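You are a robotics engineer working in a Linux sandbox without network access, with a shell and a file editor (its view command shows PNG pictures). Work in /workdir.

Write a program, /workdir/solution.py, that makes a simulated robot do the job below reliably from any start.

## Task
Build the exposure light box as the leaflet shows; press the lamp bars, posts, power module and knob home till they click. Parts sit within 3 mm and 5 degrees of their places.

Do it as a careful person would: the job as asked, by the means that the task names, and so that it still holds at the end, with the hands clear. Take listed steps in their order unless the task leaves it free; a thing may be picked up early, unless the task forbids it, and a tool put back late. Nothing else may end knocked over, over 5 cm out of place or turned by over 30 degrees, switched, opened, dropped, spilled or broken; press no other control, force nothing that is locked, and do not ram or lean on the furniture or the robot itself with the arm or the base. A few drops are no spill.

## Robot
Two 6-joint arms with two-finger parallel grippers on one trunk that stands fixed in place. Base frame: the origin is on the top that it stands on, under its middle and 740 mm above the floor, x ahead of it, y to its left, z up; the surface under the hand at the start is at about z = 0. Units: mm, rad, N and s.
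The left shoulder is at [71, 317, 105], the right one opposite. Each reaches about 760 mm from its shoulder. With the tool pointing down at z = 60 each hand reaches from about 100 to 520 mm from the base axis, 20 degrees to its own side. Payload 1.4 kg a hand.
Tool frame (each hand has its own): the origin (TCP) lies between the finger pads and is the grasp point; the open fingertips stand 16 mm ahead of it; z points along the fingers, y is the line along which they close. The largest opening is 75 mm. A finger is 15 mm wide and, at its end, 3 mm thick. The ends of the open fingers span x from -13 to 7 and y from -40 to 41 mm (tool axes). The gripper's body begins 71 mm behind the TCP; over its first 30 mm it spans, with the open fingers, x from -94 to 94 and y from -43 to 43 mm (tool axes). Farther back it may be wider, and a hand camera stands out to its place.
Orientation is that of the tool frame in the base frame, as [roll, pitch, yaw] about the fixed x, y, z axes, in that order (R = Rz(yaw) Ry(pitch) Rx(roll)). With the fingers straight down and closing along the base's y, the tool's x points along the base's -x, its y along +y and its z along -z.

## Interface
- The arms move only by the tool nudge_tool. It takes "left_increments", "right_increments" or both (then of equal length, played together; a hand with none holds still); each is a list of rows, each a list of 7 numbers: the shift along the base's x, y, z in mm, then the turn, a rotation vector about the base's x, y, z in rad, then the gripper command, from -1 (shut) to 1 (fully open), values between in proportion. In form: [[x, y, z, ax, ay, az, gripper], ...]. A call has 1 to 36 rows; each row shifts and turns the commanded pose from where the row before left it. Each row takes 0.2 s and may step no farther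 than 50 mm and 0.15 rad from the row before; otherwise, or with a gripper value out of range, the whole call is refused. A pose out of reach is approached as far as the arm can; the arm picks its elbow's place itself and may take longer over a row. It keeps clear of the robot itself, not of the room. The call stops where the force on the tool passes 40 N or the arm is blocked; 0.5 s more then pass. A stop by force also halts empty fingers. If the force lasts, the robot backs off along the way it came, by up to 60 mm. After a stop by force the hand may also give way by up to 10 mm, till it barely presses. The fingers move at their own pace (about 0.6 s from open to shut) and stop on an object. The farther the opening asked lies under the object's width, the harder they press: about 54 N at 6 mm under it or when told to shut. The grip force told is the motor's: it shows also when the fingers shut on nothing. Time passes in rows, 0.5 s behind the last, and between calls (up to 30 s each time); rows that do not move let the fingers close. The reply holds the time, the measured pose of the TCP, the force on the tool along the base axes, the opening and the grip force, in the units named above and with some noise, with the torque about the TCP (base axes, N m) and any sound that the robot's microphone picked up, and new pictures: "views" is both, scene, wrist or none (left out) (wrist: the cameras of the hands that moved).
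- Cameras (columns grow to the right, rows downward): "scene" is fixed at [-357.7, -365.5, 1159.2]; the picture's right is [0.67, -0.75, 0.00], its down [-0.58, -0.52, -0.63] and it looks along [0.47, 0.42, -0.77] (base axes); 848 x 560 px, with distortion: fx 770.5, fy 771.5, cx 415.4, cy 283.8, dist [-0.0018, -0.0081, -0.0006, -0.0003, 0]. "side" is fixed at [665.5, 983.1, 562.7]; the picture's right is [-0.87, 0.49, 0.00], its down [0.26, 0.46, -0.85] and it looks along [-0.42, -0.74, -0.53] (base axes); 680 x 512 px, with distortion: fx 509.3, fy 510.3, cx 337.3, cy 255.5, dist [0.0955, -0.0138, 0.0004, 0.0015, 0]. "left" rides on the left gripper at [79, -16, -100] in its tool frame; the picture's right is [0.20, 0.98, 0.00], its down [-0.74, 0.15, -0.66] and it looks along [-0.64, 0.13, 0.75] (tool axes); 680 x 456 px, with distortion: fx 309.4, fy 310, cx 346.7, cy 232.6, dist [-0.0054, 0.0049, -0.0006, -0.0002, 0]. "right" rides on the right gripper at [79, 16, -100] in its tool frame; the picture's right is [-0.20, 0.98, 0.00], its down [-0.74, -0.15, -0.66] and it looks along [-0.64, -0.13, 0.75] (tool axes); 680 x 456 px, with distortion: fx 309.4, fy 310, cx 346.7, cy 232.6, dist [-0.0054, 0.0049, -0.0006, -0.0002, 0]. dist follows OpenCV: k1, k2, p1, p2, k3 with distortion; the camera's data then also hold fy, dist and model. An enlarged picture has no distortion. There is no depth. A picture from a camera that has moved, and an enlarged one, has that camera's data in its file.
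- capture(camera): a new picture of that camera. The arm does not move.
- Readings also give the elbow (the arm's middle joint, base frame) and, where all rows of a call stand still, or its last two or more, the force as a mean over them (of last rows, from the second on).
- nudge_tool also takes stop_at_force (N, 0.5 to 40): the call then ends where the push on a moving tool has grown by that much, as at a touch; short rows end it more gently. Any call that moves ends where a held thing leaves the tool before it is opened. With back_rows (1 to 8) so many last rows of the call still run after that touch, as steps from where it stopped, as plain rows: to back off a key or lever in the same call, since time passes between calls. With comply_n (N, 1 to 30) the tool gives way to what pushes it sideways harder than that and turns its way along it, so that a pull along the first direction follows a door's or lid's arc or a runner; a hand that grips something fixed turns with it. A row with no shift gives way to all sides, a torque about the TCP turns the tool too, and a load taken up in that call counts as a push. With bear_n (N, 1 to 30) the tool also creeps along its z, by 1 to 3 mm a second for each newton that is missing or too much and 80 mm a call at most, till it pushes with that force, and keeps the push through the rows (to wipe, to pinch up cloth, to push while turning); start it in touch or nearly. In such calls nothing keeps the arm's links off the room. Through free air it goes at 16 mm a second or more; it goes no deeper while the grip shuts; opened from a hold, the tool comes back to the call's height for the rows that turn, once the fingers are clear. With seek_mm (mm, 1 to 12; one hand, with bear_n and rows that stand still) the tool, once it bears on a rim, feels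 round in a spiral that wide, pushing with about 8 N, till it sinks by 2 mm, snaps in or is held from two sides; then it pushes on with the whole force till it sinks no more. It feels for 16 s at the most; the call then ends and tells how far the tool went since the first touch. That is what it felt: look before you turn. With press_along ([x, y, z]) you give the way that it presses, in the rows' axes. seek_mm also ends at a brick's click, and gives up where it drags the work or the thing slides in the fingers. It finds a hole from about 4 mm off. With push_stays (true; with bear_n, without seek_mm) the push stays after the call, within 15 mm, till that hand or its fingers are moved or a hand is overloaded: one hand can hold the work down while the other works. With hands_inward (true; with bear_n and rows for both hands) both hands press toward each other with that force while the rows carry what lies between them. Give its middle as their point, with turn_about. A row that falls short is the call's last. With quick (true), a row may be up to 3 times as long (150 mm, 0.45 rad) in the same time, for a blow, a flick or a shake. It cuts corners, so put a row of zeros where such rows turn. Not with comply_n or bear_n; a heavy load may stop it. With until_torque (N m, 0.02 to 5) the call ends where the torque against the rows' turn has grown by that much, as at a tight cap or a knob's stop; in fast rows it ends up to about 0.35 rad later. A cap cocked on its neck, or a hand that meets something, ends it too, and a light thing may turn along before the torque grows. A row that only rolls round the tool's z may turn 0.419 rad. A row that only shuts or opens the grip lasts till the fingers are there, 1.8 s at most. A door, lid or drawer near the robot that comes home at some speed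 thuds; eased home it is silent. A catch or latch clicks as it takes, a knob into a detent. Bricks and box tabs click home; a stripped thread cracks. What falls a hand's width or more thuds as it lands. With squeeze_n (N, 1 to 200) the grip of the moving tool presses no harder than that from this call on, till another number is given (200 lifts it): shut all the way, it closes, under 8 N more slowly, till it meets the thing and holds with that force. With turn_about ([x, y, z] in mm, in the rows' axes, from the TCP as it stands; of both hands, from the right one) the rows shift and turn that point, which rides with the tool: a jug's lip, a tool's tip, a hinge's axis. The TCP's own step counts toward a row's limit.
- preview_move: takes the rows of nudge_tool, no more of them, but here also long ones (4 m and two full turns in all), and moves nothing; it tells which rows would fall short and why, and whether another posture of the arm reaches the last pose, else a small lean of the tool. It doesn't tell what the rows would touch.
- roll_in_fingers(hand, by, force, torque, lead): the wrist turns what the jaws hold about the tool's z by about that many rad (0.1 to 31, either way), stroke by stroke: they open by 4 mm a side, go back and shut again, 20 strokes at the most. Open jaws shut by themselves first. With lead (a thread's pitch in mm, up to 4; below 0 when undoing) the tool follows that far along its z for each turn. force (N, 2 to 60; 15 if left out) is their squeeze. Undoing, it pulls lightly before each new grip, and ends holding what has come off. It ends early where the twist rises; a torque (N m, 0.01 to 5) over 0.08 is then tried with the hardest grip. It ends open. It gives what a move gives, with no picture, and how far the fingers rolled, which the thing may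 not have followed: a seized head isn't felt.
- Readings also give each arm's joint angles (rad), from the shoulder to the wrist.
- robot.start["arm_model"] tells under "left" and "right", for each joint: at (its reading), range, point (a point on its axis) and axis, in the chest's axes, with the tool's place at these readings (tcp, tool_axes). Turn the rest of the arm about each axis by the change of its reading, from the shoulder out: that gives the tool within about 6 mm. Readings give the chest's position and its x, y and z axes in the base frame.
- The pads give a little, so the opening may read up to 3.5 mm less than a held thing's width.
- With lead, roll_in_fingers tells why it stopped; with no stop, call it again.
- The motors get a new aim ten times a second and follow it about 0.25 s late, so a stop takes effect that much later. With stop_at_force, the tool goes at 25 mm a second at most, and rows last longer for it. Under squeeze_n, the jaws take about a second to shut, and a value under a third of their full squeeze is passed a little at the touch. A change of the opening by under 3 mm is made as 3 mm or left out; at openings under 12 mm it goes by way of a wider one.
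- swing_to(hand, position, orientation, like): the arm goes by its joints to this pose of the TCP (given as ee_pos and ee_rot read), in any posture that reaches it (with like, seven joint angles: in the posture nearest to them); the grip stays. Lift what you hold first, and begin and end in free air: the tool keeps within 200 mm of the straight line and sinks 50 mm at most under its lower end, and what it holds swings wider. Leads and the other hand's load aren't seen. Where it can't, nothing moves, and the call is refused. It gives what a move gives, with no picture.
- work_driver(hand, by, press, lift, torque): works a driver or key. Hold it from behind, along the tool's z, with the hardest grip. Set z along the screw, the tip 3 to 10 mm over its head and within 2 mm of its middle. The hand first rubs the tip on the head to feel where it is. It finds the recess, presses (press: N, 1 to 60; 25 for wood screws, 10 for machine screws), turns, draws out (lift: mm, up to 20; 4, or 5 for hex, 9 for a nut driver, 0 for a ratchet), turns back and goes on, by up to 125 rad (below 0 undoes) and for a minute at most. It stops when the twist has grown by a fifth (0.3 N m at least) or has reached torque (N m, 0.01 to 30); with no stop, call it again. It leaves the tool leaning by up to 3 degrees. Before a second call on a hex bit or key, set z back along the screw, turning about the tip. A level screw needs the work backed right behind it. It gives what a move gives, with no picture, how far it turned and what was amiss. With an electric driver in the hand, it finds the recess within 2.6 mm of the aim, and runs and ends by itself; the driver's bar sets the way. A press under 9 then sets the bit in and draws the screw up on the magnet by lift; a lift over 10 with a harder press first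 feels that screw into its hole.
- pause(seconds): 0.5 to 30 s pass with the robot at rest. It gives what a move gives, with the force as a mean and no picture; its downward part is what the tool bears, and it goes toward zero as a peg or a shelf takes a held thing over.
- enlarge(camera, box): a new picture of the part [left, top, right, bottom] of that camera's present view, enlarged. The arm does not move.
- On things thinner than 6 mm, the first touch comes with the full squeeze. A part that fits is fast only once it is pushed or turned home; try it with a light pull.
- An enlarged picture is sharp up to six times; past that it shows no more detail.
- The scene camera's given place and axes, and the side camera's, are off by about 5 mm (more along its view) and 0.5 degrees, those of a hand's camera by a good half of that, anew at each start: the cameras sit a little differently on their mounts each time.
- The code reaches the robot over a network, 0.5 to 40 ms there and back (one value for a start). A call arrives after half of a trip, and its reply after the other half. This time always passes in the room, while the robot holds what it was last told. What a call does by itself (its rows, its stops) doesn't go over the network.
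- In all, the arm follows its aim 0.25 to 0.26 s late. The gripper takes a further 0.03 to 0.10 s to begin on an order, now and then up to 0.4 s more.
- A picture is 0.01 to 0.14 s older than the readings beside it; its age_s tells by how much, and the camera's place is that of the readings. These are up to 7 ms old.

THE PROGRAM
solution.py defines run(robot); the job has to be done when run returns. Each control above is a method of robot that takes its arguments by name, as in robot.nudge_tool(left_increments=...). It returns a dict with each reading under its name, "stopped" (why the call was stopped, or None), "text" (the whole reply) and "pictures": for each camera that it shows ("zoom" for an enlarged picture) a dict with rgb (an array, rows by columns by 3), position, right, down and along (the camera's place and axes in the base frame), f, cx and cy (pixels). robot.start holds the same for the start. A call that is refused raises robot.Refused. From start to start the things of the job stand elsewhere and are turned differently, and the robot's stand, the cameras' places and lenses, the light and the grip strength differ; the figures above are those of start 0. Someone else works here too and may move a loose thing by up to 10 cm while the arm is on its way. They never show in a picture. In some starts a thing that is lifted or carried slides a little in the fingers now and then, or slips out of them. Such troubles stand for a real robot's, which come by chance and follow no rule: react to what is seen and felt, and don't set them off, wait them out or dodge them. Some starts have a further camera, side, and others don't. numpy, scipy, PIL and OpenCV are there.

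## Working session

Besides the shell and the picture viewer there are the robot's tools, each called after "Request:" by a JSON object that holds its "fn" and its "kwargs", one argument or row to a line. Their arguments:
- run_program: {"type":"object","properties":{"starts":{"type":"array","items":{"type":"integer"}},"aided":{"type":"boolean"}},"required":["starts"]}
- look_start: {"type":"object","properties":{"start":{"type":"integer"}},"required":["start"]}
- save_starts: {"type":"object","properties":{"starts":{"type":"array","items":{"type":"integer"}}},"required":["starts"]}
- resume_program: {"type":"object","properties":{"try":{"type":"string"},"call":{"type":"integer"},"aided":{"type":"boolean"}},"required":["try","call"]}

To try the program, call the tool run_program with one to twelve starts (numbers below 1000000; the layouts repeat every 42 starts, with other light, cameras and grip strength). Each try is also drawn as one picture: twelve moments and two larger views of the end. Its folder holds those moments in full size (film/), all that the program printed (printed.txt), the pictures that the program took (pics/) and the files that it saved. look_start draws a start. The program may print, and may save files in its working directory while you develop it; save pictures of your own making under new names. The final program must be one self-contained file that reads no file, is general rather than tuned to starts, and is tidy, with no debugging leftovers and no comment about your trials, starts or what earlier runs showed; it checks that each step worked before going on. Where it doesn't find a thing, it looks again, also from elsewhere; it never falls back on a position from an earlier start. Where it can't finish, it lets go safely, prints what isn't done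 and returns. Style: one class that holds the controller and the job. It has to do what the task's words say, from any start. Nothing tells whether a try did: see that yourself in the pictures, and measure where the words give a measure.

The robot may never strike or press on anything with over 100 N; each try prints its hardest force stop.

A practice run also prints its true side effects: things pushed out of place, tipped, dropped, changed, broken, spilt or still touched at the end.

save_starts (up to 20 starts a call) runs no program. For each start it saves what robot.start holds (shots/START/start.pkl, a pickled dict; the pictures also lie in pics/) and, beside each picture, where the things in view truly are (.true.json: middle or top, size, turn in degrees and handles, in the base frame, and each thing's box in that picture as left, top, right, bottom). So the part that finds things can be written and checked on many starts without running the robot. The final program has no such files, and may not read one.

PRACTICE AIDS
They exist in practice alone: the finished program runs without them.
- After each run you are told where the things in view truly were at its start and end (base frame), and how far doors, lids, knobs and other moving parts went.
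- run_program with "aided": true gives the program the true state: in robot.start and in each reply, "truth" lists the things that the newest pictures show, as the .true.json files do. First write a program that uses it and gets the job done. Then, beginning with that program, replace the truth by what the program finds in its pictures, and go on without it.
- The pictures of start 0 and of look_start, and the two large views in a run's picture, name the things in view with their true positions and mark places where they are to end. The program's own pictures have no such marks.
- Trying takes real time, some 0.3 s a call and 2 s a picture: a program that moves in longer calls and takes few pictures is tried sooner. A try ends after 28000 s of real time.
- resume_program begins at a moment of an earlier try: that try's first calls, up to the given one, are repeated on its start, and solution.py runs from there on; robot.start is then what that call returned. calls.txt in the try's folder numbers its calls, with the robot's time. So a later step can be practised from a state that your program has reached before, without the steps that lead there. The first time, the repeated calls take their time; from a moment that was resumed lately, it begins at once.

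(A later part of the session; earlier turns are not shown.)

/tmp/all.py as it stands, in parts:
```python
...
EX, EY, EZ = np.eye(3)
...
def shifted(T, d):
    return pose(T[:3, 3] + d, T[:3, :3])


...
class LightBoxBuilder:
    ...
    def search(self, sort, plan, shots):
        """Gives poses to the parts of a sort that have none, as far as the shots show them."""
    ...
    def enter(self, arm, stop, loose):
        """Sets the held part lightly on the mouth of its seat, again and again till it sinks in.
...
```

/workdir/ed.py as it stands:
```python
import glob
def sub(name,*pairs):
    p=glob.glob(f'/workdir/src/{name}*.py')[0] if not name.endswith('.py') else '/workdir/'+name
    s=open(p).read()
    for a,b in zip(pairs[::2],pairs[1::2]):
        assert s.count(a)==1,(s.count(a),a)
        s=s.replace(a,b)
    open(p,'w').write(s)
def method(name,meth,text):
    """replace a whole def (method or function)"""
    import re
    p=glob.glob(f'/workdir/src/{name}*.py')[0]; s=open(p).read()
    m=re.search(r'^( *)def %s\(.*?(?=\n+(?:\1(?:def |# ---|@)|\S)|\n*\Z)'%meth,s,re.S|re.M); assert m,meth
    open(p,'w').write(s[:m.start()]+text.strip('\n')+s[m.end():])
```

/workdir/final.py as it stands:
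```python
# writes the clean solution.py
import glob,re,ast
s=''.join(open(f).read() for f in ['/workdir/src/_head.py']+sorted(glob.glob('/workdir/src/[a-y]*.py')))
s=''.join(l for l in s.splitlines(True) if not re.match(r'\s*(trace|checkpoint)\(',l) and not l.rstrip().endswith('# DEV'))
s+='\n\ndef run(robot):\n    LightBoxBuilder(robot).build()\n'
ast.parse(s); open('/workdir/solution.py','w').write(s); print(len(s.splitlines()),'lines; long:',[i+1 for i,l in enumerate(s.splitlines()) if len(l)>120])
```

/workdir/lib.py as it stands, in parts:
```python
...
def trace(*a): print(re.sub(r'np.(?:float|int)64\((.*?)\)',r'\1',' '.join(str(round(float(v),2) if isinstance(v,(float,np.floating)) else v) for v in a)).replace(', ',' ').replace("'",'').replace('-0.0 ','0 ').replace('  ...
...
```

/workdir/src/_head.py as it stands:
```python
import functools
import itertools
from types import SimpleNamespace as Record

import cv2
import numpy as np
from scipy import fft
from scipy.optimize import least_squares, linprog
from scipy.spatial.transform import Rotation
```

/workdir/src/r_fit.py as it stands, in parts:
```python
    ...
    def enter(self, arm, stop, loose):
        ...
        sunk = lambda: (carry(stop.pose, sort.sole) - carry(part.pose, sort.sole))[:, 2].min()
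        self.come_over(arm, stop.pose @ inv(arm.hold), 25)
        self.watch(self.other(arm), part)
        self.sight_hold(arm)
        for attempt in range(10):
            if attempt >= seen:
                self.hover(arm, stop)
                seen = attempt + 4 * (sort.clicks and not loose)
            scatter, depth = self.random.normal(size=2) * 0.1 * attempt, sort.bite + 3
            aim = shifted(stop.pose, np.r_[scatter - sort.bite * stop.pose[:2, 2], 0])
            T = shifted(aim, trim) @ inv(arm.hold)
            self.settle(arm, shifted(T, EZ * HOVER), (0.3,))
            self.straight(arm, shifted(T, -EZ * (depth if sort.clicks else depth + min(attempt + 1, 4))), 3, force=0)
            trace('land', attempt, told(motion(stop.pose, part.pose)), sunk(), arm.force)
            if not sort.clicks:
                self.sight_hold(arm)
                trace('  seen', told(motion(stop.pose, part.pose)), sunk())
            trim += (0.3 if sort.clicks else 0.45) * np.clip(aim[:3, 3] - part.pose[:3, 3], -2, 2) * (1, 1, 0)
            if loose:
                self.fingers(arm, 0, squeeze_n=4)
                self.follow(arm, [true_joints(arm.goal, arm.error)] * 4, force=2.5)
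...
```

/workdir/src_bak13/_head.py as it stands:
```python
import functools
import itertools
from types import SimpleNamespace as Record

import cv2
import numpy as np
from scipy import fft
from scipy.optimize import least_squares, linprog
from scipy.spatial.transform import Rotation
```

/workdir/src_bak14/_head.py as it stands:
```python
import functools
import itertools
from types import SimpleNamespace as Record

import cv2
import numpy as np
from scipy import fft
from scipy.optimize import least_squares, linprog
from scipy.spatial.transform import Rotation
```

```bash
cd /workdir && cat src/m_class.py
```

```text
# ---------------------------------------------------------------- the controller and the job


class LightBoxBuilder:
    """Drives the two arms and builds the box. Poses are in kit axes, and joints are true ones unless called read."""

    def __init__(self, robot):
        self.robot = robot
        self.random = np.random.default_rng(1)
        self.plate, self.kinds = plate_shape(), kit_kinds()
        self.stand, self.fixtures = np.eye(4), [(np.eye(4), UNEXPLORED)]
        self.parts = [Record(kind=sort, pose=None, last=None, seat=None, seen_by=None, studied=False)
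                      for sort in self.kinds for _ in sort.seats]
        self.heard, self.headroom, self.in_work = '', 0, None
        self.arms = {hand: Record(name=hand, error=np.zeros(24), stand=np.eye(4), sightings=[], bias=np.zeros(6),
                                  way=np.zeros(6), lead=np.zeros(6), astray=False, grip=-0.7, part=None,
                                  mishaps=0, setbacks=[])
                     for hand in SIDE}
        self.absorb(robot.start)
        self.cameras = {name: shot_of(picture) for name, picture in robot.start['pictures'].items()}
        for name, camera in self.cameras.items():
            camera.mount = inv(self.arms[name].read_pose) @ camera.pose if name in SIDE else camera.pose
        self.fixed = [name for name in self.cameras if name not in SIDE]
        for arm in self.arms.values():
            arm.aim = arm.goal = arm.read

    # ------------------------------------------------------------ readings

    def absorb(self, reply):
        """Takes in a reply. The tool's pose is read more finely than the joints, so it refines them."""
        for hand, arm in self.arms.items():
            R = Rotation.from_euler('xyz', reply[hand + '_ee_rot']).as_matrix()
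            arm.read_pose = pose(reply[hand + '_ee_pos'], R)
            q = joints_of(hand, reply[hand + '_joint angles'])
            J = jacobian(q) * np.repeat((15000, 2000), 3)[:, None]
            miss = motion(tool_pose(hand, q), arm.read_pose) * np.repeat((15, 2000), 3)
            arm.read = q + np.linalg.solve(J.T @ J + np.eye(6) * 700 ** 2, J.T @ miss)
            arm.force, arm.opening = np.array(reply[hand + '_ft_force']), reply[hand + '_opening']
            if arm.part:
                arm.part.pose = self.tool(arm) @ arm.hold
        self.heard += str(reply.get('heard', ''))

    def joints(self, arm):
        return true_joints(arm.read, arm.error)

    def tool(self, arm, q=None):
        return arm.stand @ tool_pose(arm.name, self.joints(arm) if q is None else q)

    def solve(self, arm, T):
        """Joints for tool poses, and their room to the limits, both as they truly stand and as they are read."""
        q, room = solve_arm(arm.name, inv(arm.stand) @ T)
        read_room = solve_arm(arm.name, inv(arm.stand @ pose(EX * made_up(arm.error))) @ T, arm.error[:6])[1]
        return q, np.minimum(room, read_room)

    def other(self, arm):
        return next(a for a in self.arms.values() if a is not arm)

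    # ------------------------------------------------------------ moving

    def send(self, arm, aims, **how):
        """Plays joint commands as rows of tool increments. After a stop, the command is known only roughly."""
        rows, first = [], arm.aim
        for aim in np.clip(aims, JOINT_LOW, JOINT_HIGH):
            d = motion(tool_pose(arm.name, arm.aim), tool_pose(arm.name, aim))
            n = int(max(np.linalg.norm(d[:3]) / 49, np.linalg.norm(d[3:]) / 0.148)) + 1
            rows += [np.r_[d / n, arm.grip].tolist()] * n
            arm.aim = aim
        for i in range(0, len(rows), 36):
            reply = self.robot.nudge_tool(**{arm.name + '_increments': rows[i:i + 36]}, **how)
            self.absorb(reply)
            stopped = reply['stopped'] or next((v for k, v in reply.items() if 'out of reach' in k), None)
            if stopped:
                arm.aim, arm.astray = (first + arm.aim) / 2, True
                if reply['stopped'] or not arm.lead.any():
                    arm.aim, arm.goal, (arm.bias, arm.way, arm.lead) = arm.read, arm.read, np.zeros((3, 6))
                raise RuntimeError(f'the {arm.name} arm was stopped: {stopped}')

    def follow(self, arm, path, rest=1, force=None, trust=1.0):
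        """Goes along joints given row by row, leading each joint by its friction.

        With a force, the soft joints are led further, so that the fingertips come to push down with it.
        Without one the tool is in free air, and a share (trust) of what it falls short by is made up for from then on.
        """
        path, aims = np.asarray(path), []
        leads = np.linspace(arm.lead, (force or 0) * press_lead(path[-1]), len(path) + 1)[1:]
        goals = read_joints(path, arm.error).clip(JOINT_LOW, JOINT_HIGH)
        if np.abs(self.tool(arm, true_joints(goals, arm.error)) - self.tool(arm, path)).max() > 20:
            raise RuntimeError(f'a path leaves the reach of the {arm.name} arm')
        for goal, lead in zip(goals, leads):
            arm.way, arm.goal, arm.lead = np.clip(arm.way + (goal - arm.goal) / 0.003, -1, 1), goal, lead
            aims.append(goal + arm.bias + arm.way * FRICTION_LAG + lead)
        self.send(arm, aims + aims[-1:] * rest)
        if force is None:
            self.trim(arm, trust)

    def trim(self, arm, trust):
        """Learns from how far an arm in free air fell short. One that has met something gives way instead."""
        miss = arm.goal - arm.read
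        if np.linalg.norm(arm.force) > 18 and np.abs(miss).max() > 0.05:
            arm.goal = arm.read
            self.send(arm, np.linspace(arm.aim, arm.aim - miss, 4))
            raise RuntimeError(f'the {arm.name} hand has met something')
        if arm.astray:
            arm.aim, arm.goal, arm.astray = arm.aim - miss, arm.read, False
        else:
            arm.bias = arm.bias + trust * np.clip(miss, -0.06, 0.06)

    def straight(self, arm, T, pace=20, **how):
        """Moves the tool in a straight line."""
        begin = true_joints(arm.goal, arm.error)
        start = self.tool(arm, begin)
        d = gap(start, self.eased(arm, T))
        n = int(np.linalg.norm(d[:3]) / 8 + np.linalg.norm(d[3:]) / 0.05) + 1
        q, room = self.solve(arm, np.array([nudged(start, d * k / n) for k in range(1, n + 1)]))
        if room.min() < -0.06:
            raise RuntimeError(f'a pose is out of reach of the {arm.name} arm')
        self.follow(arm, paced(arm.name, [begin, *q], pace), **how)

    def settle(self, arm, T, trusts=(1, 0.5), out=EZ):
        """Brings the tool to a pose in free air.

        The joints stick, have play and stop with some scatter, so they always take the same run-up,
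        and their misses are averaged over several of them.
        """
        T = self.eased(arm, T)
        goal, above = self.solve(arm, np.array([T, shifted(T, out * 8)]))[0]
        back = (above - goal) / max(1, np.abs(above - goal).max() / 0.08) + RUN_UP * np.sign(above - goal - 0.001)
        for trust in trusts:
            self.follow(arm, goal + np.outer((1, 1, 0.5, 0), back), trust=trust)

    def bear(self, arm, force, rows=3):
        """Makes the fingertips push straight down where they are."""
        self.follow(arm, [self.joints(arm)] * rows, force=force)

    def fingers(self, arm, opening, rows=3, **how):
        arm.grip = float(np.clip(2 * opening / FULL_OPEN - 1, -1, 1))
        self.send(arm, [arm.aim] * rows, **how)

    # ------------------------------------------------------------ keeping clear

    def bodies(self, *without):
        """All that stands about, as (pose, boxes)."""
        lying = [(p.pose, p.kind.hull) for p in self.parts if p.pose is not None and not any(p is w for w in without)]
        return [*self.fixtures, (np.eye(4), np.array([PLATE])), (self.stand, MAST), *lying]

    def balls(self, arm, q=None, opening=None):
        middles, radii, T = robot_balls(arm.name, self.joints(arm) if q is None else q,
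                                        arm.opening if opening is None else opening)
        return carry(arm.stand, middles), radii, arm.stand @ T

    def clearance(self, arm, q, opening, bodies, load=None, alone=False):
        """For each row of joints, the least distance of the arm and its load (points in tool axes) from anything."""
        P, r, T = self.balls(arm, q, opening)
        foot = slice(len(HAND), len(HAND) + 6)
        room = ball_distance(P[:, HAND_CORE], r[HAND_CORE], P[:, foot], r[foot]) - 5
        Q, s, _ = self.balls(self.other(arm), parked(self.other(arm).name) if alone else None)
        near = np.r_[HAND_CORE, len(HAND):len(s)]
        moving = np.r_[:len(HAND), len(HAND) + 2:len(r)]
        P, r = P[:, moving], r[moving]
        if load is not None:
            P = np.concatenate([P, load @ np.swapaxes(T[:, :3, :3], 1, 2) + T[:, None, :3, 3]], 1)
            r = np.r_[r, np.ones(len(load))]
        return np.min([room, ball_distance(P, r, Q[near], s[near]) - 5, body_distance(P, r, bodies),
                       (P[..., 2] - r).min(1) - self.headroom], 0)

    def room_for(self, arm, q, alone=False):
        """The clearance of an arm with its fingers and its load as they are now."""
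        load = None if arm.part is None else carry(arm.hold, arm.part.kind.skin)
        return self.clearance(arm, q, arm.opening, self.bodies(arm.part), load, alone)

    def route(self, arm, goal):
        """A clear path by the joints to the goal, as its corners."""
        start = self.joints(arm)
        check = lambda q: np.minimum(self.room_for(arm, q), wrist_radius(q) - 60)
        ends = check(np.array([start, goal])) - 2
        paths = [[start, goal]]
        for scale in np.geomspace(0.1, 0.9, 240):
            detour = self.random.normal(size=(2, 6)) * (0.4, 0.5, 0.5, 0.5, 0.4, 0.4) - (0, 1, 0.2, 0, 0, 0)
            via = start + np.outer(np.sort(self.random.beta(0.5, 0.5, 2)), goal - start) + scale * detour
            paths.append([start, *np.clip(via, JOINT_LOW + 0.15, JOINT_HIGH - 0.1), goal])
        paths.sort(key=lambda corners: np.linalg.norm(np.diff(corners, axis=0), axis=1).sum())
        for margin, corners in itertools.product((25, 12, 4), paths if ends[1] > -2 else ()):
            q = np.vstack([np.linspace(a, b, int(np.abs(b - a).max() / 0.04) + 2)
                           for a, b in zip(corners, corners[1:])])
            gone = np.abs(q[:, None] - np.array([start, goal])).max(2)
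            need = np.minimum((np.minimum(ends, margin) + (4 * margin - 7 * ends.clip(None, 0)) * gone).min(1), margin)
            if (check(q[2::5]) > need[2::5]).all() and (check(q) > need).all():
                return corners
        raise RuntimeError(f'no clear way for the {arm.name} arm')

    def travel(self, arm, goal, rest=1):
        """Takes the arm to the given joints round all things, after moving the other arm off if need be."""
        for last in (False, True):
            try:
                return self.follow(arm, paced(arm.name, self.route(arm, goal), 44 if arm.part is None else 34), rest)
            except RuntimeError as trouble:
                trace('travel:', trouble)
                if last or not any(word in str(trouble) for word in ('no clear way', 'would meet')):
                    raise
                self.park(self.other(arm))

    def post(self, arm, q):
        """Takes a hand's camera to a vantage, or as far toward it as it can go."""
        try:
            self.travel(arm, q, rest=2)
        except RuntimeError as trouble:
            print(f'Looking from elsewhere: {trouble}')
            self.send(arm, [arm.aim] * 2)

    def park(self, arm):
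        goal = parked(arm.name)
        if np.abs(goal - self.joints(arm)).max() > 0.1:
            self.follow(arm, paced(arm.name, self.route(arm, goal), 44))

    def park_both(self):
        """Parks the empty hands, the higher one first, with the fingers nearly shut so that they hide little."""
        for arm in sorted(self.arms.values(), key=lambda arm: -self.tool(arm)[2, 3]):
            arm.grip = -0.7
            self.post(arm, parked(arm.name))
```

```bash
cd /workdir && cat > t89.py <<'E'
import glob,re,numpy as np,collections
S=collections.defaultdict(list); seq=[]
for f in sorted(glob.glob('runs/03[5-7]*/trace.txt')+glob.glob('runs/04*/trace.txt')):
    name='';cur=[]
    for l in open(f):
        m=re.search(r'plan (\w+ \w+) \S+ \[\((\w+) \[(.*?)\]',l)
        if m: name=m[1]; where=m[3]
        m=re.search(r'land (\d+) \[(.*?)\] (\S+)',l)
        if m:
            S[name].append(float(m[3])); cur.append(float(m[3]))
        if 'loose' in l: cur.append('L')
        if 'SEATED' in l:
            if len(cur)>1 and 'wall' not in name: print(f[5:-10],name,where,cur[:14], l.split('SEATED')[1].strip())
            cur=[]
for k,v in S.items(): print(k,np.histogram(v,[-9,-1,0,.5,1,1.5,2.2,3,4,5,99])[0])
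E
python3 t89.py
```

```text
035_start131 lamp bar 0.0 -54.0 33.0 [1.82, 3.12] lamp bar True [0 0.6 0.2 1.9 0 -0.1]
035_start131 corner post -105.0 80.0 33.0 [1.77, -0.23, 1.16, 7.03] corner post False [0 0 1.2 -0.1 0 0.9]
035_start149 lamp bar 0.0 54.0 33.0 [-0.31, 3.31] lamp bar False [-0.4 0.4 1.5 0.9 0 0.2]
035_start149 corner post -105.0 -80.0 33.0 [-0.09, 4.96] corner post True [0.2 0.2 -0.2 0.3 -0.2 -0.4]
035_start152 corner post -105.0 -80.0 33.0 [-0.39, -0.3, 1.28, 3.6] corner post True [0.3 0.4 -0.3 0.6 -0.2 -0.3]
035_start155 corner post 105.0 -80.0 33.0 [-0.11, 6.56] corner post True [0.0 0 0.2 -0.1 -0.2 -0.2]
035_start47 lamp bar 0.0 54.0 33.0 [0.45, 3.64] lamp bar True [0 0.4 0.5 0.5 0 0.1]
035_start47 lamp bar 0.0 -54.0 33.0 [0.31, 3.17] lamp bar True [0 0.3 0.1 0.7 0 -0.0]
035_start47 timer knob 70.0 -120.0 46.0 [0.06, 4.56] timer knob True [-0.1 0.3 -0.9 -0.6 -0.6 -0.2]
035_start47 corner post -105.0 -80.0 33.0 [1.6, 3.22] corner post True [-0.2 0.3 -0.5 0.1 0.2 -0.2]
036_start108 pressure lid 0.0 0 109.0 [3.64, 6.37] pressure lid False [0.2 0.1 -0.9 0.1 0 -0.1]
036_start109 lamp bar 0.0 54.0 33.0 [1.17, 1.28, -0.36, 1.8, 3.08] lamp bar False [0.1 0.4 1.5 0.3 0 -0.0]
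036_start111 corner post -105.0 80.0 33.0 [1.48, 5.04] corner post True [-0.2 -0.2 0.3 0 0.1 -0.6]
036_start111 glass top 0.0 0 102.0 [5.2, 6.96] glass top False [-0.2 0.5 0.6 0.1 -0.1 -0.0]
036_start84 lamp bar 0.0 54.0 34.0 [0.28, 'L'] lamp bar False [-0.2 0 1.5 0.1 0 0.2]
036_start84 corner post -105.0 80.0 33.0 [1.97, 1.03, -0.16, 2.31] corner post True [-0.4 0.4 0.2 0 0.1 -0.3]
036_start85 corner post -105.0 -80.0 33.0 [0.07, 5.5] corner post True [0 0.1 -0.4 0.3 0.1 0.6]
036_start95 corner post 105.0 80.0 33.0 [1.77, 2.55] corner post True [0.1 0.4 0.1 0.1 -0.2 -0.4]
037_start126 lamp bar 0.0 54.0 34.0 [0.28, 'L'] lamp bar False [0 0.2 1.5 0.4 0 -0.3]
037_start126 corner post -105.0 80.0 33.0 [-0.3, 4.52] corner post True [-0.2 0.1 0 0.1 0 0.0]
037_start126 corner post 105.0 80.0 33.0 [1.67, 2.14, 1.97, 2.5] corner post True [-0.1 0.1 0.1 0 0.0 0.3]
037_start133 lamp bar 0.0 -54.0 33.0 [0.27, 2.71] lamp bar True [0 0.1 0.2 0.1 0 -0.2]
037_start133 corner post 105.0 -80.0 33.0 [0.06, 4.8] corner post True [0.1 0.1 0.3 0 -0.2 -0.3]
037_start139 timer knob 70.0 -120.0 46.0 [-0.38, 4.2] timer knob True [-0.1 0.2 -0.6 1.3 0.7 -0.0]
037_start139 corner post 105.0 80.0 33.0 [1.66, 3.34] corner post True [-0.3 0.2 0 -0.1 0.1 -0.2]
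037_start139 corner post 105.0 -80.0 33.0 [1.32, 4.24] corner post True [-0.2 0.1 0.3 -0.1 0.2 -0.4]
037_start139 glass top 0.0 0 102.0 [-0.86, 5.44, 5.86] glass top False [0 -0.6 0.8 0.1 -0.1 0.2]
037_start84 lamp bar 0.0 54.0 34.0 [0.18, 'L'] lamp bar False [-0.3 0.1 1.5 -0.2 0 0.3]
037_start84 lamp bar 0.0 -54.0 33.0 [0.51, 2.97] lamp bar False [0 0.1 1.3 0.1 0.1 0.0]
041_start120 lamp bar 0.0 54.0 34.0 [0.64, 'L'] lamp bar False [-2.8 0.3 3.1 0.3 1.6 0.1]
041_start120 corner post -105.0 80.0 33.0 [1.75, 3.48] corner post True [-0.4 -0.3 0 0.0 0.1 -0.1]
041_start120 corner post 105.0 80.0 33.0 [1.72, 2.34] corner post True [-0.5 0.3 0.1 0 0.2 0.1]
041_start120 pressure lid 0.0 0 109.0 [3.99, 3.61, 7.06] pressure lid False [-0.9 -0.1 -1.0 0 -0.2 0.0]
041_start123 corner post 105.0 -80.0 33.0 [-4.85, 4.71] corner post True [0 -0.1 -0.1 -0.2 0.2 -0.2]
041_start36 lamp bar 0.0 54.0 33.0 [1.7, 2.22] lamp bar True [0 0.3 0.4 0.2 0 -0.1]
041_start36 corner post 105.0 80.0 33.0 [1.65, 3.96] corner post True [-0.3 0.1 0 0.1 0 0.2]
041_start36 corner post 105.0 -80.0 33.0 [0.25, -0.1, 1.41, 4.54] corner post True [0 -0.2 -0.1 -0.1 0 -0.1]
041_start78 lamp bar 0.0 54.0 34.0 [0.38, 'L', 0.97, 'L', 0.51, 'L'] lamp bar False [-0.1 0.2 1.5 0.3 0 0.2]
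041_start78 glass top 0.0 0 102.0 [0.07, 4.84, 4.25, 6.43] glass top False [-0.2 -0.4 0.7 0.1 0 0.1]
041_start81 lamp bar 0.0 -54.0 33.0 [0.08, 3.3] lamp bar True [-0.1 0.2 0.2 0.3 0 -0.1]
042_start162 lamp bar 0.0 54.0 34.0 [0.49, 'L'] lamp bar False [0.2 0.8 1.5 0.8 0.1 0.2]
042_start162 glass top 0.0 0 102.0 [4.99, 7.18] glass top False [0.3 -0.3 0.3 0.1 0.1 0.1]
042_start162 pressure lid 0.0 0 109.0 [2.88, 7.25] pressure lid False [-0.3 0 -0.9 0 -0.2 -0.1]
042_start165 corner post 105.0 80.0 33.0 [0.05, 4.86] corner post True [-0.3 0.2 -0.2 -0.1 0.1 0.2]
042_start168 lamp bar 0.0 54.0 34.0 [0.0, 'L'] lamp bar False [-0.3 0.1 1.5 0.2 0.1 0.2]
042_start168 lamp bar 0.0 -54.0 33.0 [1.19, 3.1] lamp bar False [-0.4 0.6 1.4 1.8 0 0.2]
042_start168 corner post 105.0 80.0 33.0 [0.41, 3.65] corner post True [0.1 -0.1 0 0.1 -0.2 -0.2]
042_start170 lamp bar 0.0 18.0 33.0 [1.99, 3.49] lamp bar True [0 0.2 0.2 0.1 0 -0.3]
042_start78 lamp bar 0.0 54.0 34.0 [0.64, 'L'] lamp bar False [0.2 0.1 1.5 0.1 0 -0.3]
042_start78 corner post 105.0 80.0 33.0 [1.38, 2.55] corner post True [-0.3 0.2 0.1 0.2 0.1 0.4]
042_start78 corner post -105.0 -80.0 33.0 [1.45, 5.29] corner post True [0.1 -0.4 -0.2 0 0 -0.1]
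042_start85 lamp bar 0.0 54.0 33.0 [1.86, 1.85, 1.91, 1.47, 1.59, 1.78, -1.5, 1.98, 1.59, 2.12, 1.81, 1.81, 1.64, 0.59] lamp bar True [0.0 0.3 0.3 0.2 0 0.4]
lamp bar [ 1  3 13  8  6 23 17 95  1  0]
power module [ 0  0  0  0  0  0  1  5 14 10]
timer knob [ 0  1  1  0  0  0  0  5 12 13]
corner post [ 1  8  5  0  8 11 14 21 44 41]
long wall [ 4  2  8  7 14 35 24 15 13 57]
short wall [ 6  0  9  3  0  2  0  1  4 54]
glass top [ 0  1  1  0  0  0  0  0  3 31]
pressure lid [ 0  0  0  0  0  0  1  3  0 29]
```

```bash
cd /workdir && python3 - <<'E'
from ed import *
sub('r_', "scatter, depth = self.random.normal(size=2) * 0.1 * attempt, sort.bite + 3", "scatter, depth = self.random.normal(size=2) * 0.1 * attempt, sort.bite + 4 + min(attempt, 3)",
 "shifted(T, -EZ * (depth if sort.clicks else depth + min(attempt + 1, 4))), 3, force=0)", "shifted(T, -EZ * depth), 3, force=0)")
E
python3 final.py; grep -n "MISHAP" -B6 runs/042_start170/trace.txt | cut -c1-200
```

```text
2507 lines; long: []
126-[309 t532] at grasp [-0.28  0.24  1.23]
127-[310 t534] shut 15.1 [-1.4 1.5 -0.9 -0.2 0 -0.0]
128-[315 t539] hold 15.1 [0.71 0.71 0.71] 0.43 [(left 97 0.65 [0.3 0.9 -0.5]) (right 53 0.84 [-0.2 -0.4 -0.1])] reg [(left [-1.6 0.9 -0.2] 16) (right [-0.4 0.5 -0.7] 24)] moved [1.6 -1.9 1.0 0.2 -0.1 
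129-[315 t539] CP
130-[315 t539] plan lamp bar 0.83 [(left [0.0 -54.0 33.0] 50 2.8 0.0)]
131-[315 t539] travel: no clear way for the left arm
132:[315 t539] MISHAP RuntimeError(no clear way for the right arm)
133-[319 t545] box scene 105.59 [0.1 0 0 0.0 0 0.0]
134-[319 t545] box side 53.23 [-0.1 -0.1 0 0.0 0 0.0]
135-[319 t545] CP
136-[319 t545] plan lamp bar 2.33 [(left [0.0 -54.0 33.0] 50 2.8 0.0)]
137-[319 t545] travel: no clear way for the left arm
138:[319 t545] MISHAP RuntimeError(no clear way for the right arm)
--
154-[361 t603] CP
155-[361 t603] plan power module 1.56 [(right [-119.0 -392.0 1.0] 0 12.3 [0 0 0]) (right [-55.0 -120.0 33.0] 0 4.8 0.0)]
156-[365 t609] inspect power module [96 -15 -3 31] 0.97 0.83 [(right 218 0.98 [0.1 0.1 -0.1]) (scene 150 0.97 [-0.1 0.2 -0.1])] moved [-0.1 0.6 -0.1 0.2 -0.1 -0.1] true ([-0.2 -0.3 0.4] 0.4 0)
157-[365 t609] CP
158-[365 t609] plan power module 1.56 [(right [-119.0 -392.0 0.0] 0 12.1 [0 0 0]) (right [-55.0 -120.0 33.0] 0 4.8 0.0)]
159-[373 t616] sight 0.15 0.19 [(right 224 0.13 [-0.5 0.1 0.8]) (scene 38 0.22 [-0.1 -0.5 -0.1])] reg [(scene [0.0 0 0.0] 0) (side [0.0 0 0.0] 0) (right [0.0 0 0.0] 0)] moved [-0.7 -1.3 0.2 0.1 0.2 -0
160:[373 t616] MISHAP RuntimeError(the power module is not where it was)
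```

Request:
{"fn": "run_program", "kwargs": {
  "starts": [210,211,212,213,214,215]
}}

```text
start 210: the program ran to its end; ended at 1392 s after 1039 calls; force stops 0; side effects: none; picture: runs/043_start210/film.png
truly, at the start (base frame, mm): short wall middle [350.0, 527.0, 41.0], turned -103.0 degrees; short wall middle [383.0, 519.0, 41.0], turned -103.0 degrees; long wall middle [416.0, 512.0, 41.0], turned -103.0 degrees; long wall middle [449.0, 504.0, 41.0], turned -103.0 degrees; glass top middle [564.0, 477.0, 17.0], turned -103.0 degrees; pressure lid middle [458.0, -57.0, 28.0], turned -103.0 degrees; lamp bar middle [132.0, -9.0, 8.0], turned 121.0 degrees; lamp bar middle [273.0, -10.0, 17.0], turned -103.0 degrees; lamp bar middle [316.0, -19.0, 17.0], turned -103.0 degrees; lamp bar middle [273.0, -234.0, 13.0], turned 9.0 degrees; corner post middle [229.0, -148.0, 52.0], turned -103.0 degrees; corner post middle [283.0, -161.0, 52.0], turned -103.0 degrees; corner post middle [336.0, -173.0, 52.0], turned -103.0 degrees; corner post middle [390.0, -185.0, 52.0], turned -103.0 degrees; power module middle [313.0, 294.0, 21.0], turned -103.0 degrees; timer knob middle [153.0, 132.0, 10.0], turned 31.0 degrees
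truly, at the end (base frame, mm): short wall middle [514.0, 300.0, 63.0], turned 167.0 degrees; short wall middle [468.0, 95.0, 63.0], turned 167.0 degrees; long wall middle [568.0, 178.0, 63.0], turned -103.0 degrees; long wall middle [413.0, 216.0, 63.0], turned 77.0 degrees; glass top middle [492.0, 197.0, 101.0], turned -103.0 degrees; pressure lid middle [492.0, 197.0, 118.0], turned -103.0 degrees; lamp bar middle [544.0, 185.0, 36.0], turned 77.0 degrees; lamp bar middle [509.0, 193.0, 36.0], turned 77.0 degrees; lamp bar middle [474.0, 201.0, 36.0], turned -103.0 degrees; lamp bar middle [438.0, 209.0, 36.0], turned 77.0 degrees; corner post middle [593.0, 281.0, 62.0], turned -13.0 degrees; corner post middle [545.0, 77.0, 62.0], turned -13.0 degrees; corner post middle [437.0, 317.0, 62.0], turned -13.0 degrees; corner post middle [390.0, 113.0, 62.0], turned -13.0 degrees; power module middle [387.0, 277.0, 38.0], turned 77.0 degrees; timer knob middle [358.0, 156.0, 44.0], turned 161.0 degrees
The light box is built.

start 211: the program ran to its end; ended at 1520 s after 1091 calls; force stops 0; side effects: none; picture: runs/043_start211/film.png
truly, at the start (base frame, mm): short wall middle [320.0, 577.0, 41.0], turned -102.0 degrees; short wall middle [353.0, 570.0, 41.0], turned -102.0 degrees; long wall middle [386.0, 563.0, 41.0], turned -102.0 degrees; long wall middle [419.0, 557.0, 41.0], turned -102.0 degrees; glass top middle [583.0, 587.0, 17.0], turned 174.0 degrees; pressure lid middle [441.0, -5.0, 28.0], turned -102.0 degrees; lamp bar middle [145.0, -52.0, 13.0], turned -81.0 degrees; lamp bar middle [255.0, 39.0, 17.0], turned -102.0 degrees; lamp bar middle [330.0, -161.0, 17.0], turned -9.0 degrees; lamp bar middle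 [341.0, 21.0, 17.0], turned -102.0 degrees; corner post middle [214.0, -100.0, 52.0], turned -102.0 degrees; corner post middle [268.0, -112.0, 52.0], turned -102.0 degrees; corner post middle [322.0, -123.0, 52.0], turned -102.0 degrees; corner post middle [376.0, -134.0, 52.0], turned -102.0 degrees; power module middle [288.0, 344.0, 21.0], turned -102.0 degrees; timer knob middle [283.0, 465.0, 19.0], turned 56.0 degrees
truly, at the end (base frame, mm): short wall middle [489.0, 354.0, 63.0], turned 168.0 degrees; short wall middle [446.0, 148.0, 63.0], turned 168.0 degrees; long wall middle [547.0, 234.0, 63.0], turned -102.0 degrees; long wall middle [389.0, 267.0, 63.0], turned -102.0 degrees; glass top middle [469.0, 250.0, 101.0], turned 78.0 degrees; pressure lid middle [469.0, 250.0, 118.0], turned -102.0 degrees; lamp bar middle [486.0, 247.0, 36.0], turned 78.0 degrees; lamp bar middle [521.0, 239.0, 36.0], turned -102.0 degrees; lamp bar middle [415.0, 261.0, 36.0], turned 78.0 degrees; lamp bar middle [451.0, 254.0, 36.0], turned -102.0 degrees; corner post middle [568.0, 337.0, 62.0], turned -12.0 degrees; corner post middle [525.0, 131.0, 62.0], turned -12.0 degrees; corner post middle [411.0, 369.0, 62.0], turned -13.0 degrees; corner post middle [368.0, 164.0, 62.0], turned -12.0 degrees; power module middle [362.0, 329.0, 38.0], turned -102.0 degrees; timer knob middle [336.0, 206.0, 44.0], turned -23.0 degrees
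Mishap: the left arm was stopped: stopped in row 6 (left hand): the held thing left the tool; the commanded pose is now the measured one
Mishap: the left arm was stopped: stopped in row 4 (left hand): the held thing left the tool; the commanded pose is now the measured one
The light box is built.

start 212: the program ran to its end; ended at 1348 s after 1052 calls; force stops 0; side effects: none; picture: runs/043_start212/film.png
truly, at the start (base frame, mm): short wall middle [225.0, 90.0, 41.0], turned -83.0 degrees; short wall middle [259.0, 94.0, 41.0], turned -83.0 degrees; long wall middle [293.0, 99.0, 41.0], turned -83.0 degrees; long wall middle [326.0, 103.0, 41.0], turned -83.0 degrees; glass top middle [443.0, 118.0, 17.0], turned -83.0 degrees; pressure lid middle [530.0, -420.0, 28.0], turned -83.0 degrees; lamp bar middle [520.0, -641.0, 8.0], turned 21.0 degrees; lamp bar middle [265.0, -471.0, 16.0], turned 16.0 degrees; lamp bar middle [384.0, -434.0, 17.0], turned -83.0 degrees; lamp bar middle [427.0, -428.0, 17.0], turned -83.0 degrees; corner post middle [347.0, -585.0, 52.0], turned -83.0 degrees; corner post middle [402.0, -578.0, 52.0], turned -83.0 degrees; corner post middle [456.0, -571.0, 52.0], turned -83.0 degrees; corner post middle [511.0, -564.0, 52.0], turned -83.0 degrees; power module middle [69.0, -103.0, 12.0], turned 38.0 degrees; timer knob middle [175.0, 13.0, 10.0], turned -153.0 degrees
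truly, at the end (base frame, mm): short wall middle [459.0, -66.0, 63.0], turned -173.0 degrees; short wall middle [486.0, -274.0, 63.0], turned -173.0 degrees; long wall middle [394.0, -180.0, 63.0], turned -83.0 degrees; long wall middle [552.0, -161.0, 63.0], turned -83.0 degrees; glass top middle [473.0, -170.0, 101.0], turned -83.0 degrees; pressure lid middle [472.0, -169.0, 118.0], turned -83.0 degrees; lamp bar middle [419.0, -177.0, 36.0], turned 97.0 degrees; lamp bar middle [526.0, -163.0, 36.0], turned -83.0 degrees; lamp bar middle [490.0, -168.0, 36.0], turned -83.0 degrees; lamp bar middle [455.0, -173.0, 36.0], turned -83.0 degrees; corner post middle [539.0, -56.0, 62.0], turned 7.0 degrees; corner post middle [565.0, -264.0, 62.0], turned -83.0 degrees; corner post middle [380.0, -76.0, 62.0], turned -83.0 degrees; corner post middle [407.0, -285.0, 62.0], turned -83.0 degrees; power module middle [347.0, -131.0, 38.0], turned 97.0 degrees; timer knob middle [363.0, -255.0, 44.0], turned 136.0 degrees
The light box is built.

start 213: the program ran to its end; ended at 1275 s after 970 calls; force stops 0; side effects: none; picture: runs/043_start213/film.png
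truly, at the start (base frame, mm): short wall middle [184.0, 587.0, 41.0], turned -85.0 degrees; short wall middle [218.0, 590.0, 41.0], turned -85.0 degrees; long wall middle [252.0, 592.0, 41.0], turned -85.0 degrees; long wall middle [286.0, 595.0, 41.0], turned -85.0 degrees; glass top middle [403.0, 605.0, 17.0], turned -85.0 degrees; pressure lid middle [466.0, 63.0, 28.0], turned -85.0 degrees; lamp bar middle [186.0, 16.0, 14.0], turned -142.0 degrees; lamp bar middle [287.0, -52.0, 17.0], turned -169.0 degrees; lamp bar middle [319.0, 56.0, 17.0], turned -85.0 degrees; lamp bar middle [275.0, -197.0, 8.0], turned -33.0 degrees; corner post middle [276.0, -93.0, 52.0], turned -85.0 degrees; corner post middle [330.0, -88.0, 52.0], turned -85.0 degrees; corner post middle [385.0, -84.0, 52.0], turned -85.0 degrees; corner post middle [440.0, -79.0, 52.0], turned -85.0 degrees; power module middle [87.0, 453.0, 12.0], turned 19.0 degrees; timer knob middle [110.0, 111.0, 10.0], turned -24.0 degrees
truly, at the end (base frame, mm): short wall middle [410.0, 421.0, 63.0], turned -175.0 degrees; short wall middle [428.0, 211.0, 63.0], turned -175.0 degrees; long wall middle [500.0, 323.0, 63.0], turned 95.0 degrees; long wall middle [339.0, 309.0, 63.0], turned 95.0 degrees; glass top middle [420.0, 316.0, 101.0], turned -85.0 degrees; pressure lid middle [419.0, 315.0, 118.0], turned -85.0 degrees; lamp bar middle [473.0, 320.0, 36.0], turned 95.0 degrees; lamp bar middle [366.0, 311.0, 36.0], turned 95.0 degrees; lamp bar middle [401.0, 314.0, 36.0], turned -85.0 degrees; corner post middle [490.0, 427.0, 62.0], turned 5.0 degrees; corner post middle [508.0, 218.0, 62.0], turned 4.0 degrees; corner post middle [331.0, 413.0, 62.0], turned 5.0 degrees; corner post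 middle [348.0, 204.0, 62.0], turned 4.0 degrees; power module middle [295.0, 360.0, 38.0], turned -85.0 degrees; timer knob middle [306.0, 236.0, 44.0], turned 107.0 degrees; light box parts board middle [355.0, 310.0, 14.0], turned -85.0 degrees
The light box is built.

start 214: the program ran to its end; ended at 1384 s after 1073 calls; force stops 0; side effects: none; picture: runs/043_start214/film.png
truly, at the start (base frame, mm): short wall middle [159.0, 38.0, 41.0], turned -84.0 degrees; short wall middle [193.0, 41.0, 41.0], turned -84.0 degrees; long wall middle [227.0, 45.0, 41.0], turned -84.0 degrees; long wall middle [261.0, 48.0, 41.0], turned -84.0 degrees; glass top middle [378.0, 60.0, 17.0], turned -84.0 degrees; pressure lid middle [449.0, -481.0, 28.0], turned -84.0 degrees; lamp bar middle [184.0, -594.0, 14.0], turned -109.0 degrees; lamp bar middle [258.0, -495.0, 17.0], turned -84.0 degrees; lamp bar middle [325.0, -705.0, 14.0], turned -25.0 degrees; lamp bar middle [346.0, -486.0, 17.0], turned -84.0 degrees; corner post middle [261.0, -640.0, 52.0], turned -84.0 degrees; corner post middle [316.0, -635.0, 52.0], turned -84.0 degrees; corner post middle [370.0, -630.0, 52.0], turned -84.0 degrees; corner post middle [425.0, -624.0, 52.0], turned -84.0 degrees; power module middle [74.0, -475.0, 12.0], turned 165.0 degrees; timer knob middle [39.0, -145.0, 10.0], turned 100.0 degrees
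truly, at the end (base frame, mm): short wall middle [388.0, -125.0, 63.0], turned -174.0 degrees; short wall middle [409.0, -334.0, 63.0], turned -174.0 degrees; long wall middle [319.0, -237.0, 63.0], turned -84.0 degrees; long wall middle [478.0, -221.0, 63.0], turned -85.0 degrees; glass top middle [399.0, -230.0, 101.0], turned -84.0 degrees; pressure lid middle [399.0, -229.0, 118.0], turned 96.0 degrees; lamp bar middle [452.0, -224.0, 36.0], turned -84.0 degrees; lamp bar middle [417.0, -228.0, 36.0], turned -84.0 degrees; lamp bar middle [345.0, -235.0, 36.0], turned 96.0 degrees; lamp bar middle [381.0, -231.0, 36.0], turned 96.0 degrees; corner post middle [468.0, -117.0, 62.0], turned 5.0 degrees; corner post middle [489.0, -326.0, 62.0], turned 6.0 degrees; corner post middle [309.0, -133.0, 62.0], turned 6.0 degrees; corner post middle [329.0, -342.0, 62.0], turned 7.0 degrees; power module middle [274.0, -187.0, 38.0], turned -85.0 degrees; timer knob middle [286.0, -311.0, 44.0], turned 73.0 degrees
Mishap: the power module is not where it was
The light box is built.

start 215: the program ran to its end; ended at 1211 s after 970 calls; force stops 0; side effects: none; picture: runs/043_start215/film.png
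truly, at the start (base frame, mm): short wall middle [244.0, 369.0, 41.0], turned -96.0 degrees; short wall middle [278.0, 366.0, 41.0], turned -96.0 degrees; long wall middle [312.0, 363.0, 41.0], turned -96.0 degrees; long wall middle [346.0, 359.0, 41.0], turned -96.0 degrees; glass top middle [483.0, 387.0, 17.0], turned 175.0 degrees; pressure lid middle [485.0, -306.0, 28.0], turned -97.0 degrees; lamp bar middle [193.0, -168.0, 17.0], turned -96.0 degrees; lamp bar middle [213.0, -437.0, 8.0], turned -151.0 degrees; lamp bar middle [280.0, -177.0, 17.0], turned -96.0 degrees; lamp bar middle [362.0, -163.0, 17.0], turned -76.0 degrees; corner post middle [211.0, -316.0, 52.0], turned -96.0 degrees; corner post middle [265.0, -321.0, 52.0], turned -96.0 degrees; corner post middle [320.0, -327.0, 52.0], turned -96.0 degrees; corner post middle [375.0, -332.0, 52.0], turned -96.0 degrees; power module middle [238.0, 134.0, 21.0], turned -96.0 degrees; timer knob middle [239.0, -168.0, 19.0], turned 13.0 degrees
truly, at the end (base frame, mm): short wall middle [415.0, -45.0, 63.0], turned 174.0 degrees; short wall middle [438.0, 165.0, 63.0], turned 174.0 degrees; long wall middle [507.0, 52.0, 63.0], turned 84.0 degrees; long wall middle [347.0, 68.0, 63.0], turned 84.0 degrees; glass top middle [426.0, 60.0, 101.0], turned 84.0 degrees; pressure lid middle [425.0, 61.0, 118.0], turned -95.0 degrees; lamp bar middle [480.0, 54.0, 36.0], turned -96.0 degrees; lamp bar middle [409.0, 62.0, 36.0], turned -96.0 degrees; lamp bar middle [444.0, 58.0, 36.0], turned -95.0 degrees; lamp bar middle [373.0, 65.0, 36.0], turned -96.0 degrees; corner post middle [517.0, 156.0, 62.0], turned -6.0 degrees; corner post middle [336.0, -37.0, 62.0], turned -96.0 degrees; corner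 post middle [357.0, 172.0, 62.0], turned -7.0 degrees; corner post middle [496.0, -53.0, 62.0], turned -96.0 degrees; power module middle [313.0, 126.0, 38.0], turned -96.0 degrees; timer knob middle [300.0, 2.0, 44.0], turned 45.0 degrees
The light box is built.
```

View /workdir/runs/043_start213/film.png

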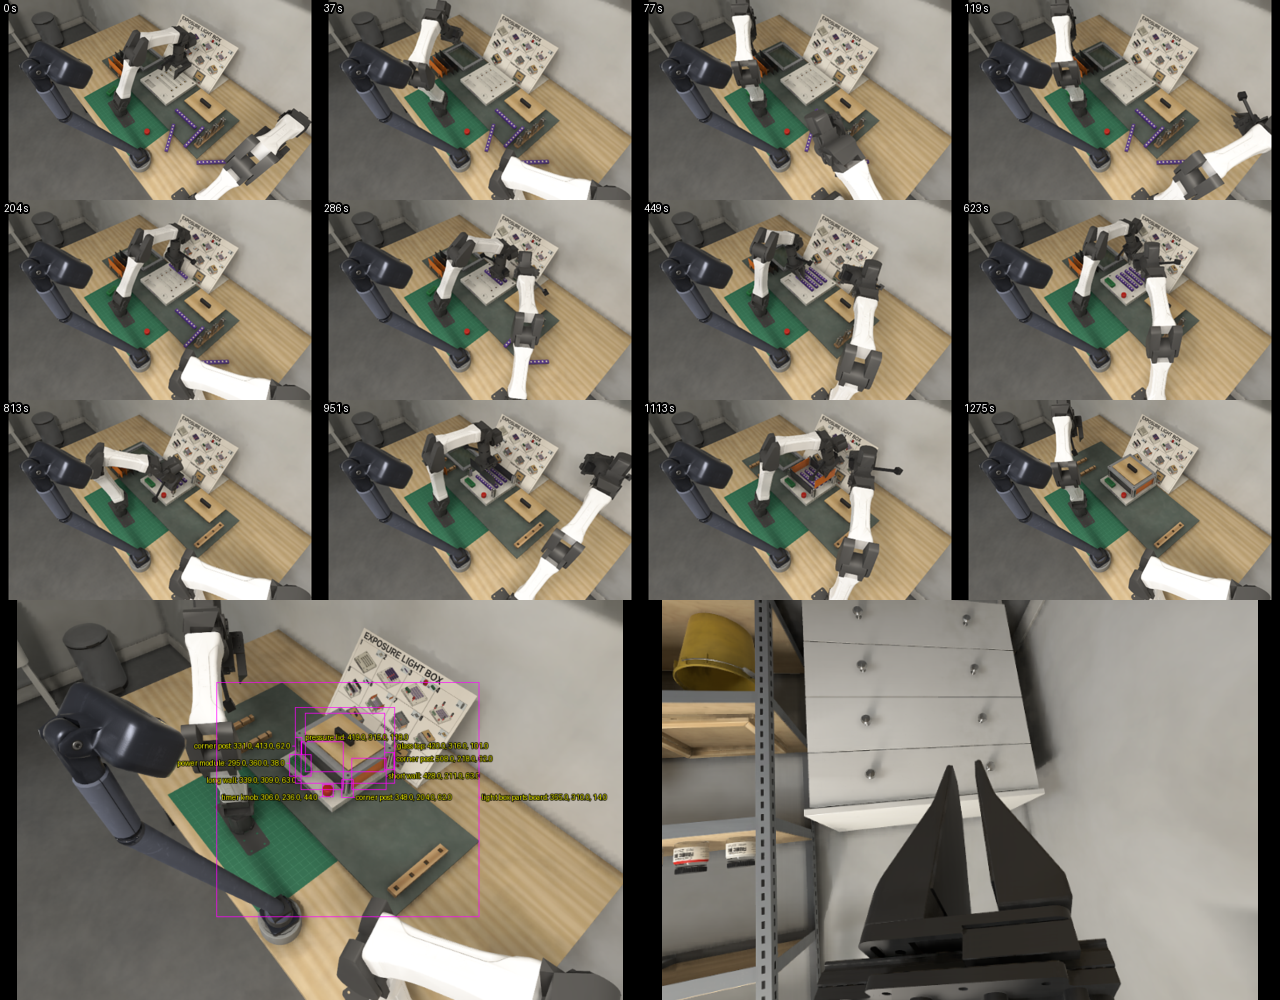

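```bash
cd /workdir && cat tends.py; ls runs/043_start213 runs/043_start213/film; cp solution.py solution_final_v2.py; cp -r src src_bak15
```

```text
# end lists (ends.txt) against the seats; the kit frame is fitted to the posts
import re, numpy as np, itertools
SEATS={'lamp bar':([(0,y,36.5,0) for y in (54,18,-18,-54)],180),'power module':([(-55,-120,38,0)],180),'timer knob':([(70,-120,44,0)],1e-6),
'corner post':([(x,y,61.5,0) for x in (-105,105) for y in (-80,80)],90),'long wall':([(0,y,62.5,0) for y in (80,-80)],180),'short wall':([(x,0,62.5,90) for x in (105,-105)],180),
'glass top':([(0,0,101,0)],180),'pressure lid':([(0,0,118,0)],180)}
for line in open('ends.txt'):
    s,rest=line.split(':',1)
    T=[(n.strip(),np.array(eval(p)),float(a)) for n,p,a in re.findall(r'([a-z ]+) middle (\[.*?\]), turned (\S+)',rest)]
    P=np.array([p for n,p,a in T if n=='corner post'])[:,:2]
    g=[a for n,p,a in T if n=='glass top'][0]; g=g if g<0 else g-180
    c=[p for n,p,a in T if n=='glass top'][0][:2]; a=np.radians(g)
    for _ in range(2):
        R=np.array([[np.cos(a),-np.sin(a)],[np.sin(a),np.cos(a)]])
        Q=np.sign((P-c)@R)*(105,80); p,q=P-P.mean(0),Q-Q.mean(0)
        a=np.arctan2((q[:,0]*p[:,1]-q[:,1]*p[:,0]).sum(),(p*q).sum()); R=np.array([[np.cos(a),-np.sin(a)],[np.sin(a),np.cos(a)]]); c=P.mean(0)-R@Q.mean(0)
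    out=[]
    for n,p,t in T:
        l=np.r_[(p[:2]-c)@R,p[2]]; seats,m=SEATS[n]; k=min(seats,key=lambda s:np.linalg.norm(l-s[:3]))
        out.append((np.linalg.norm(l-k[:3]),abs((t-np.degrees(a)-k[3]+m/2)%m-m/2),n,k))
    w=max(out); print(s,len(T),'parts,',len({o[2:] for o in out}),'seats; worst %.1f mm (%s), %.1f deg'%(w[0],w[2],max(o[1] for o in out)))
runs/043_start213:
calls.txt
film
film.png
pics
printed.txt
solution.py

runs/043_start213/film:
00_0s.png
01_37s.png
02_77s.png
03_119s.png
04_204s.png
05_286s.png
06_449s.png
07_623s.png
08_813s.png
09_951s.png
10_1113s.png
11_1275s.png
```

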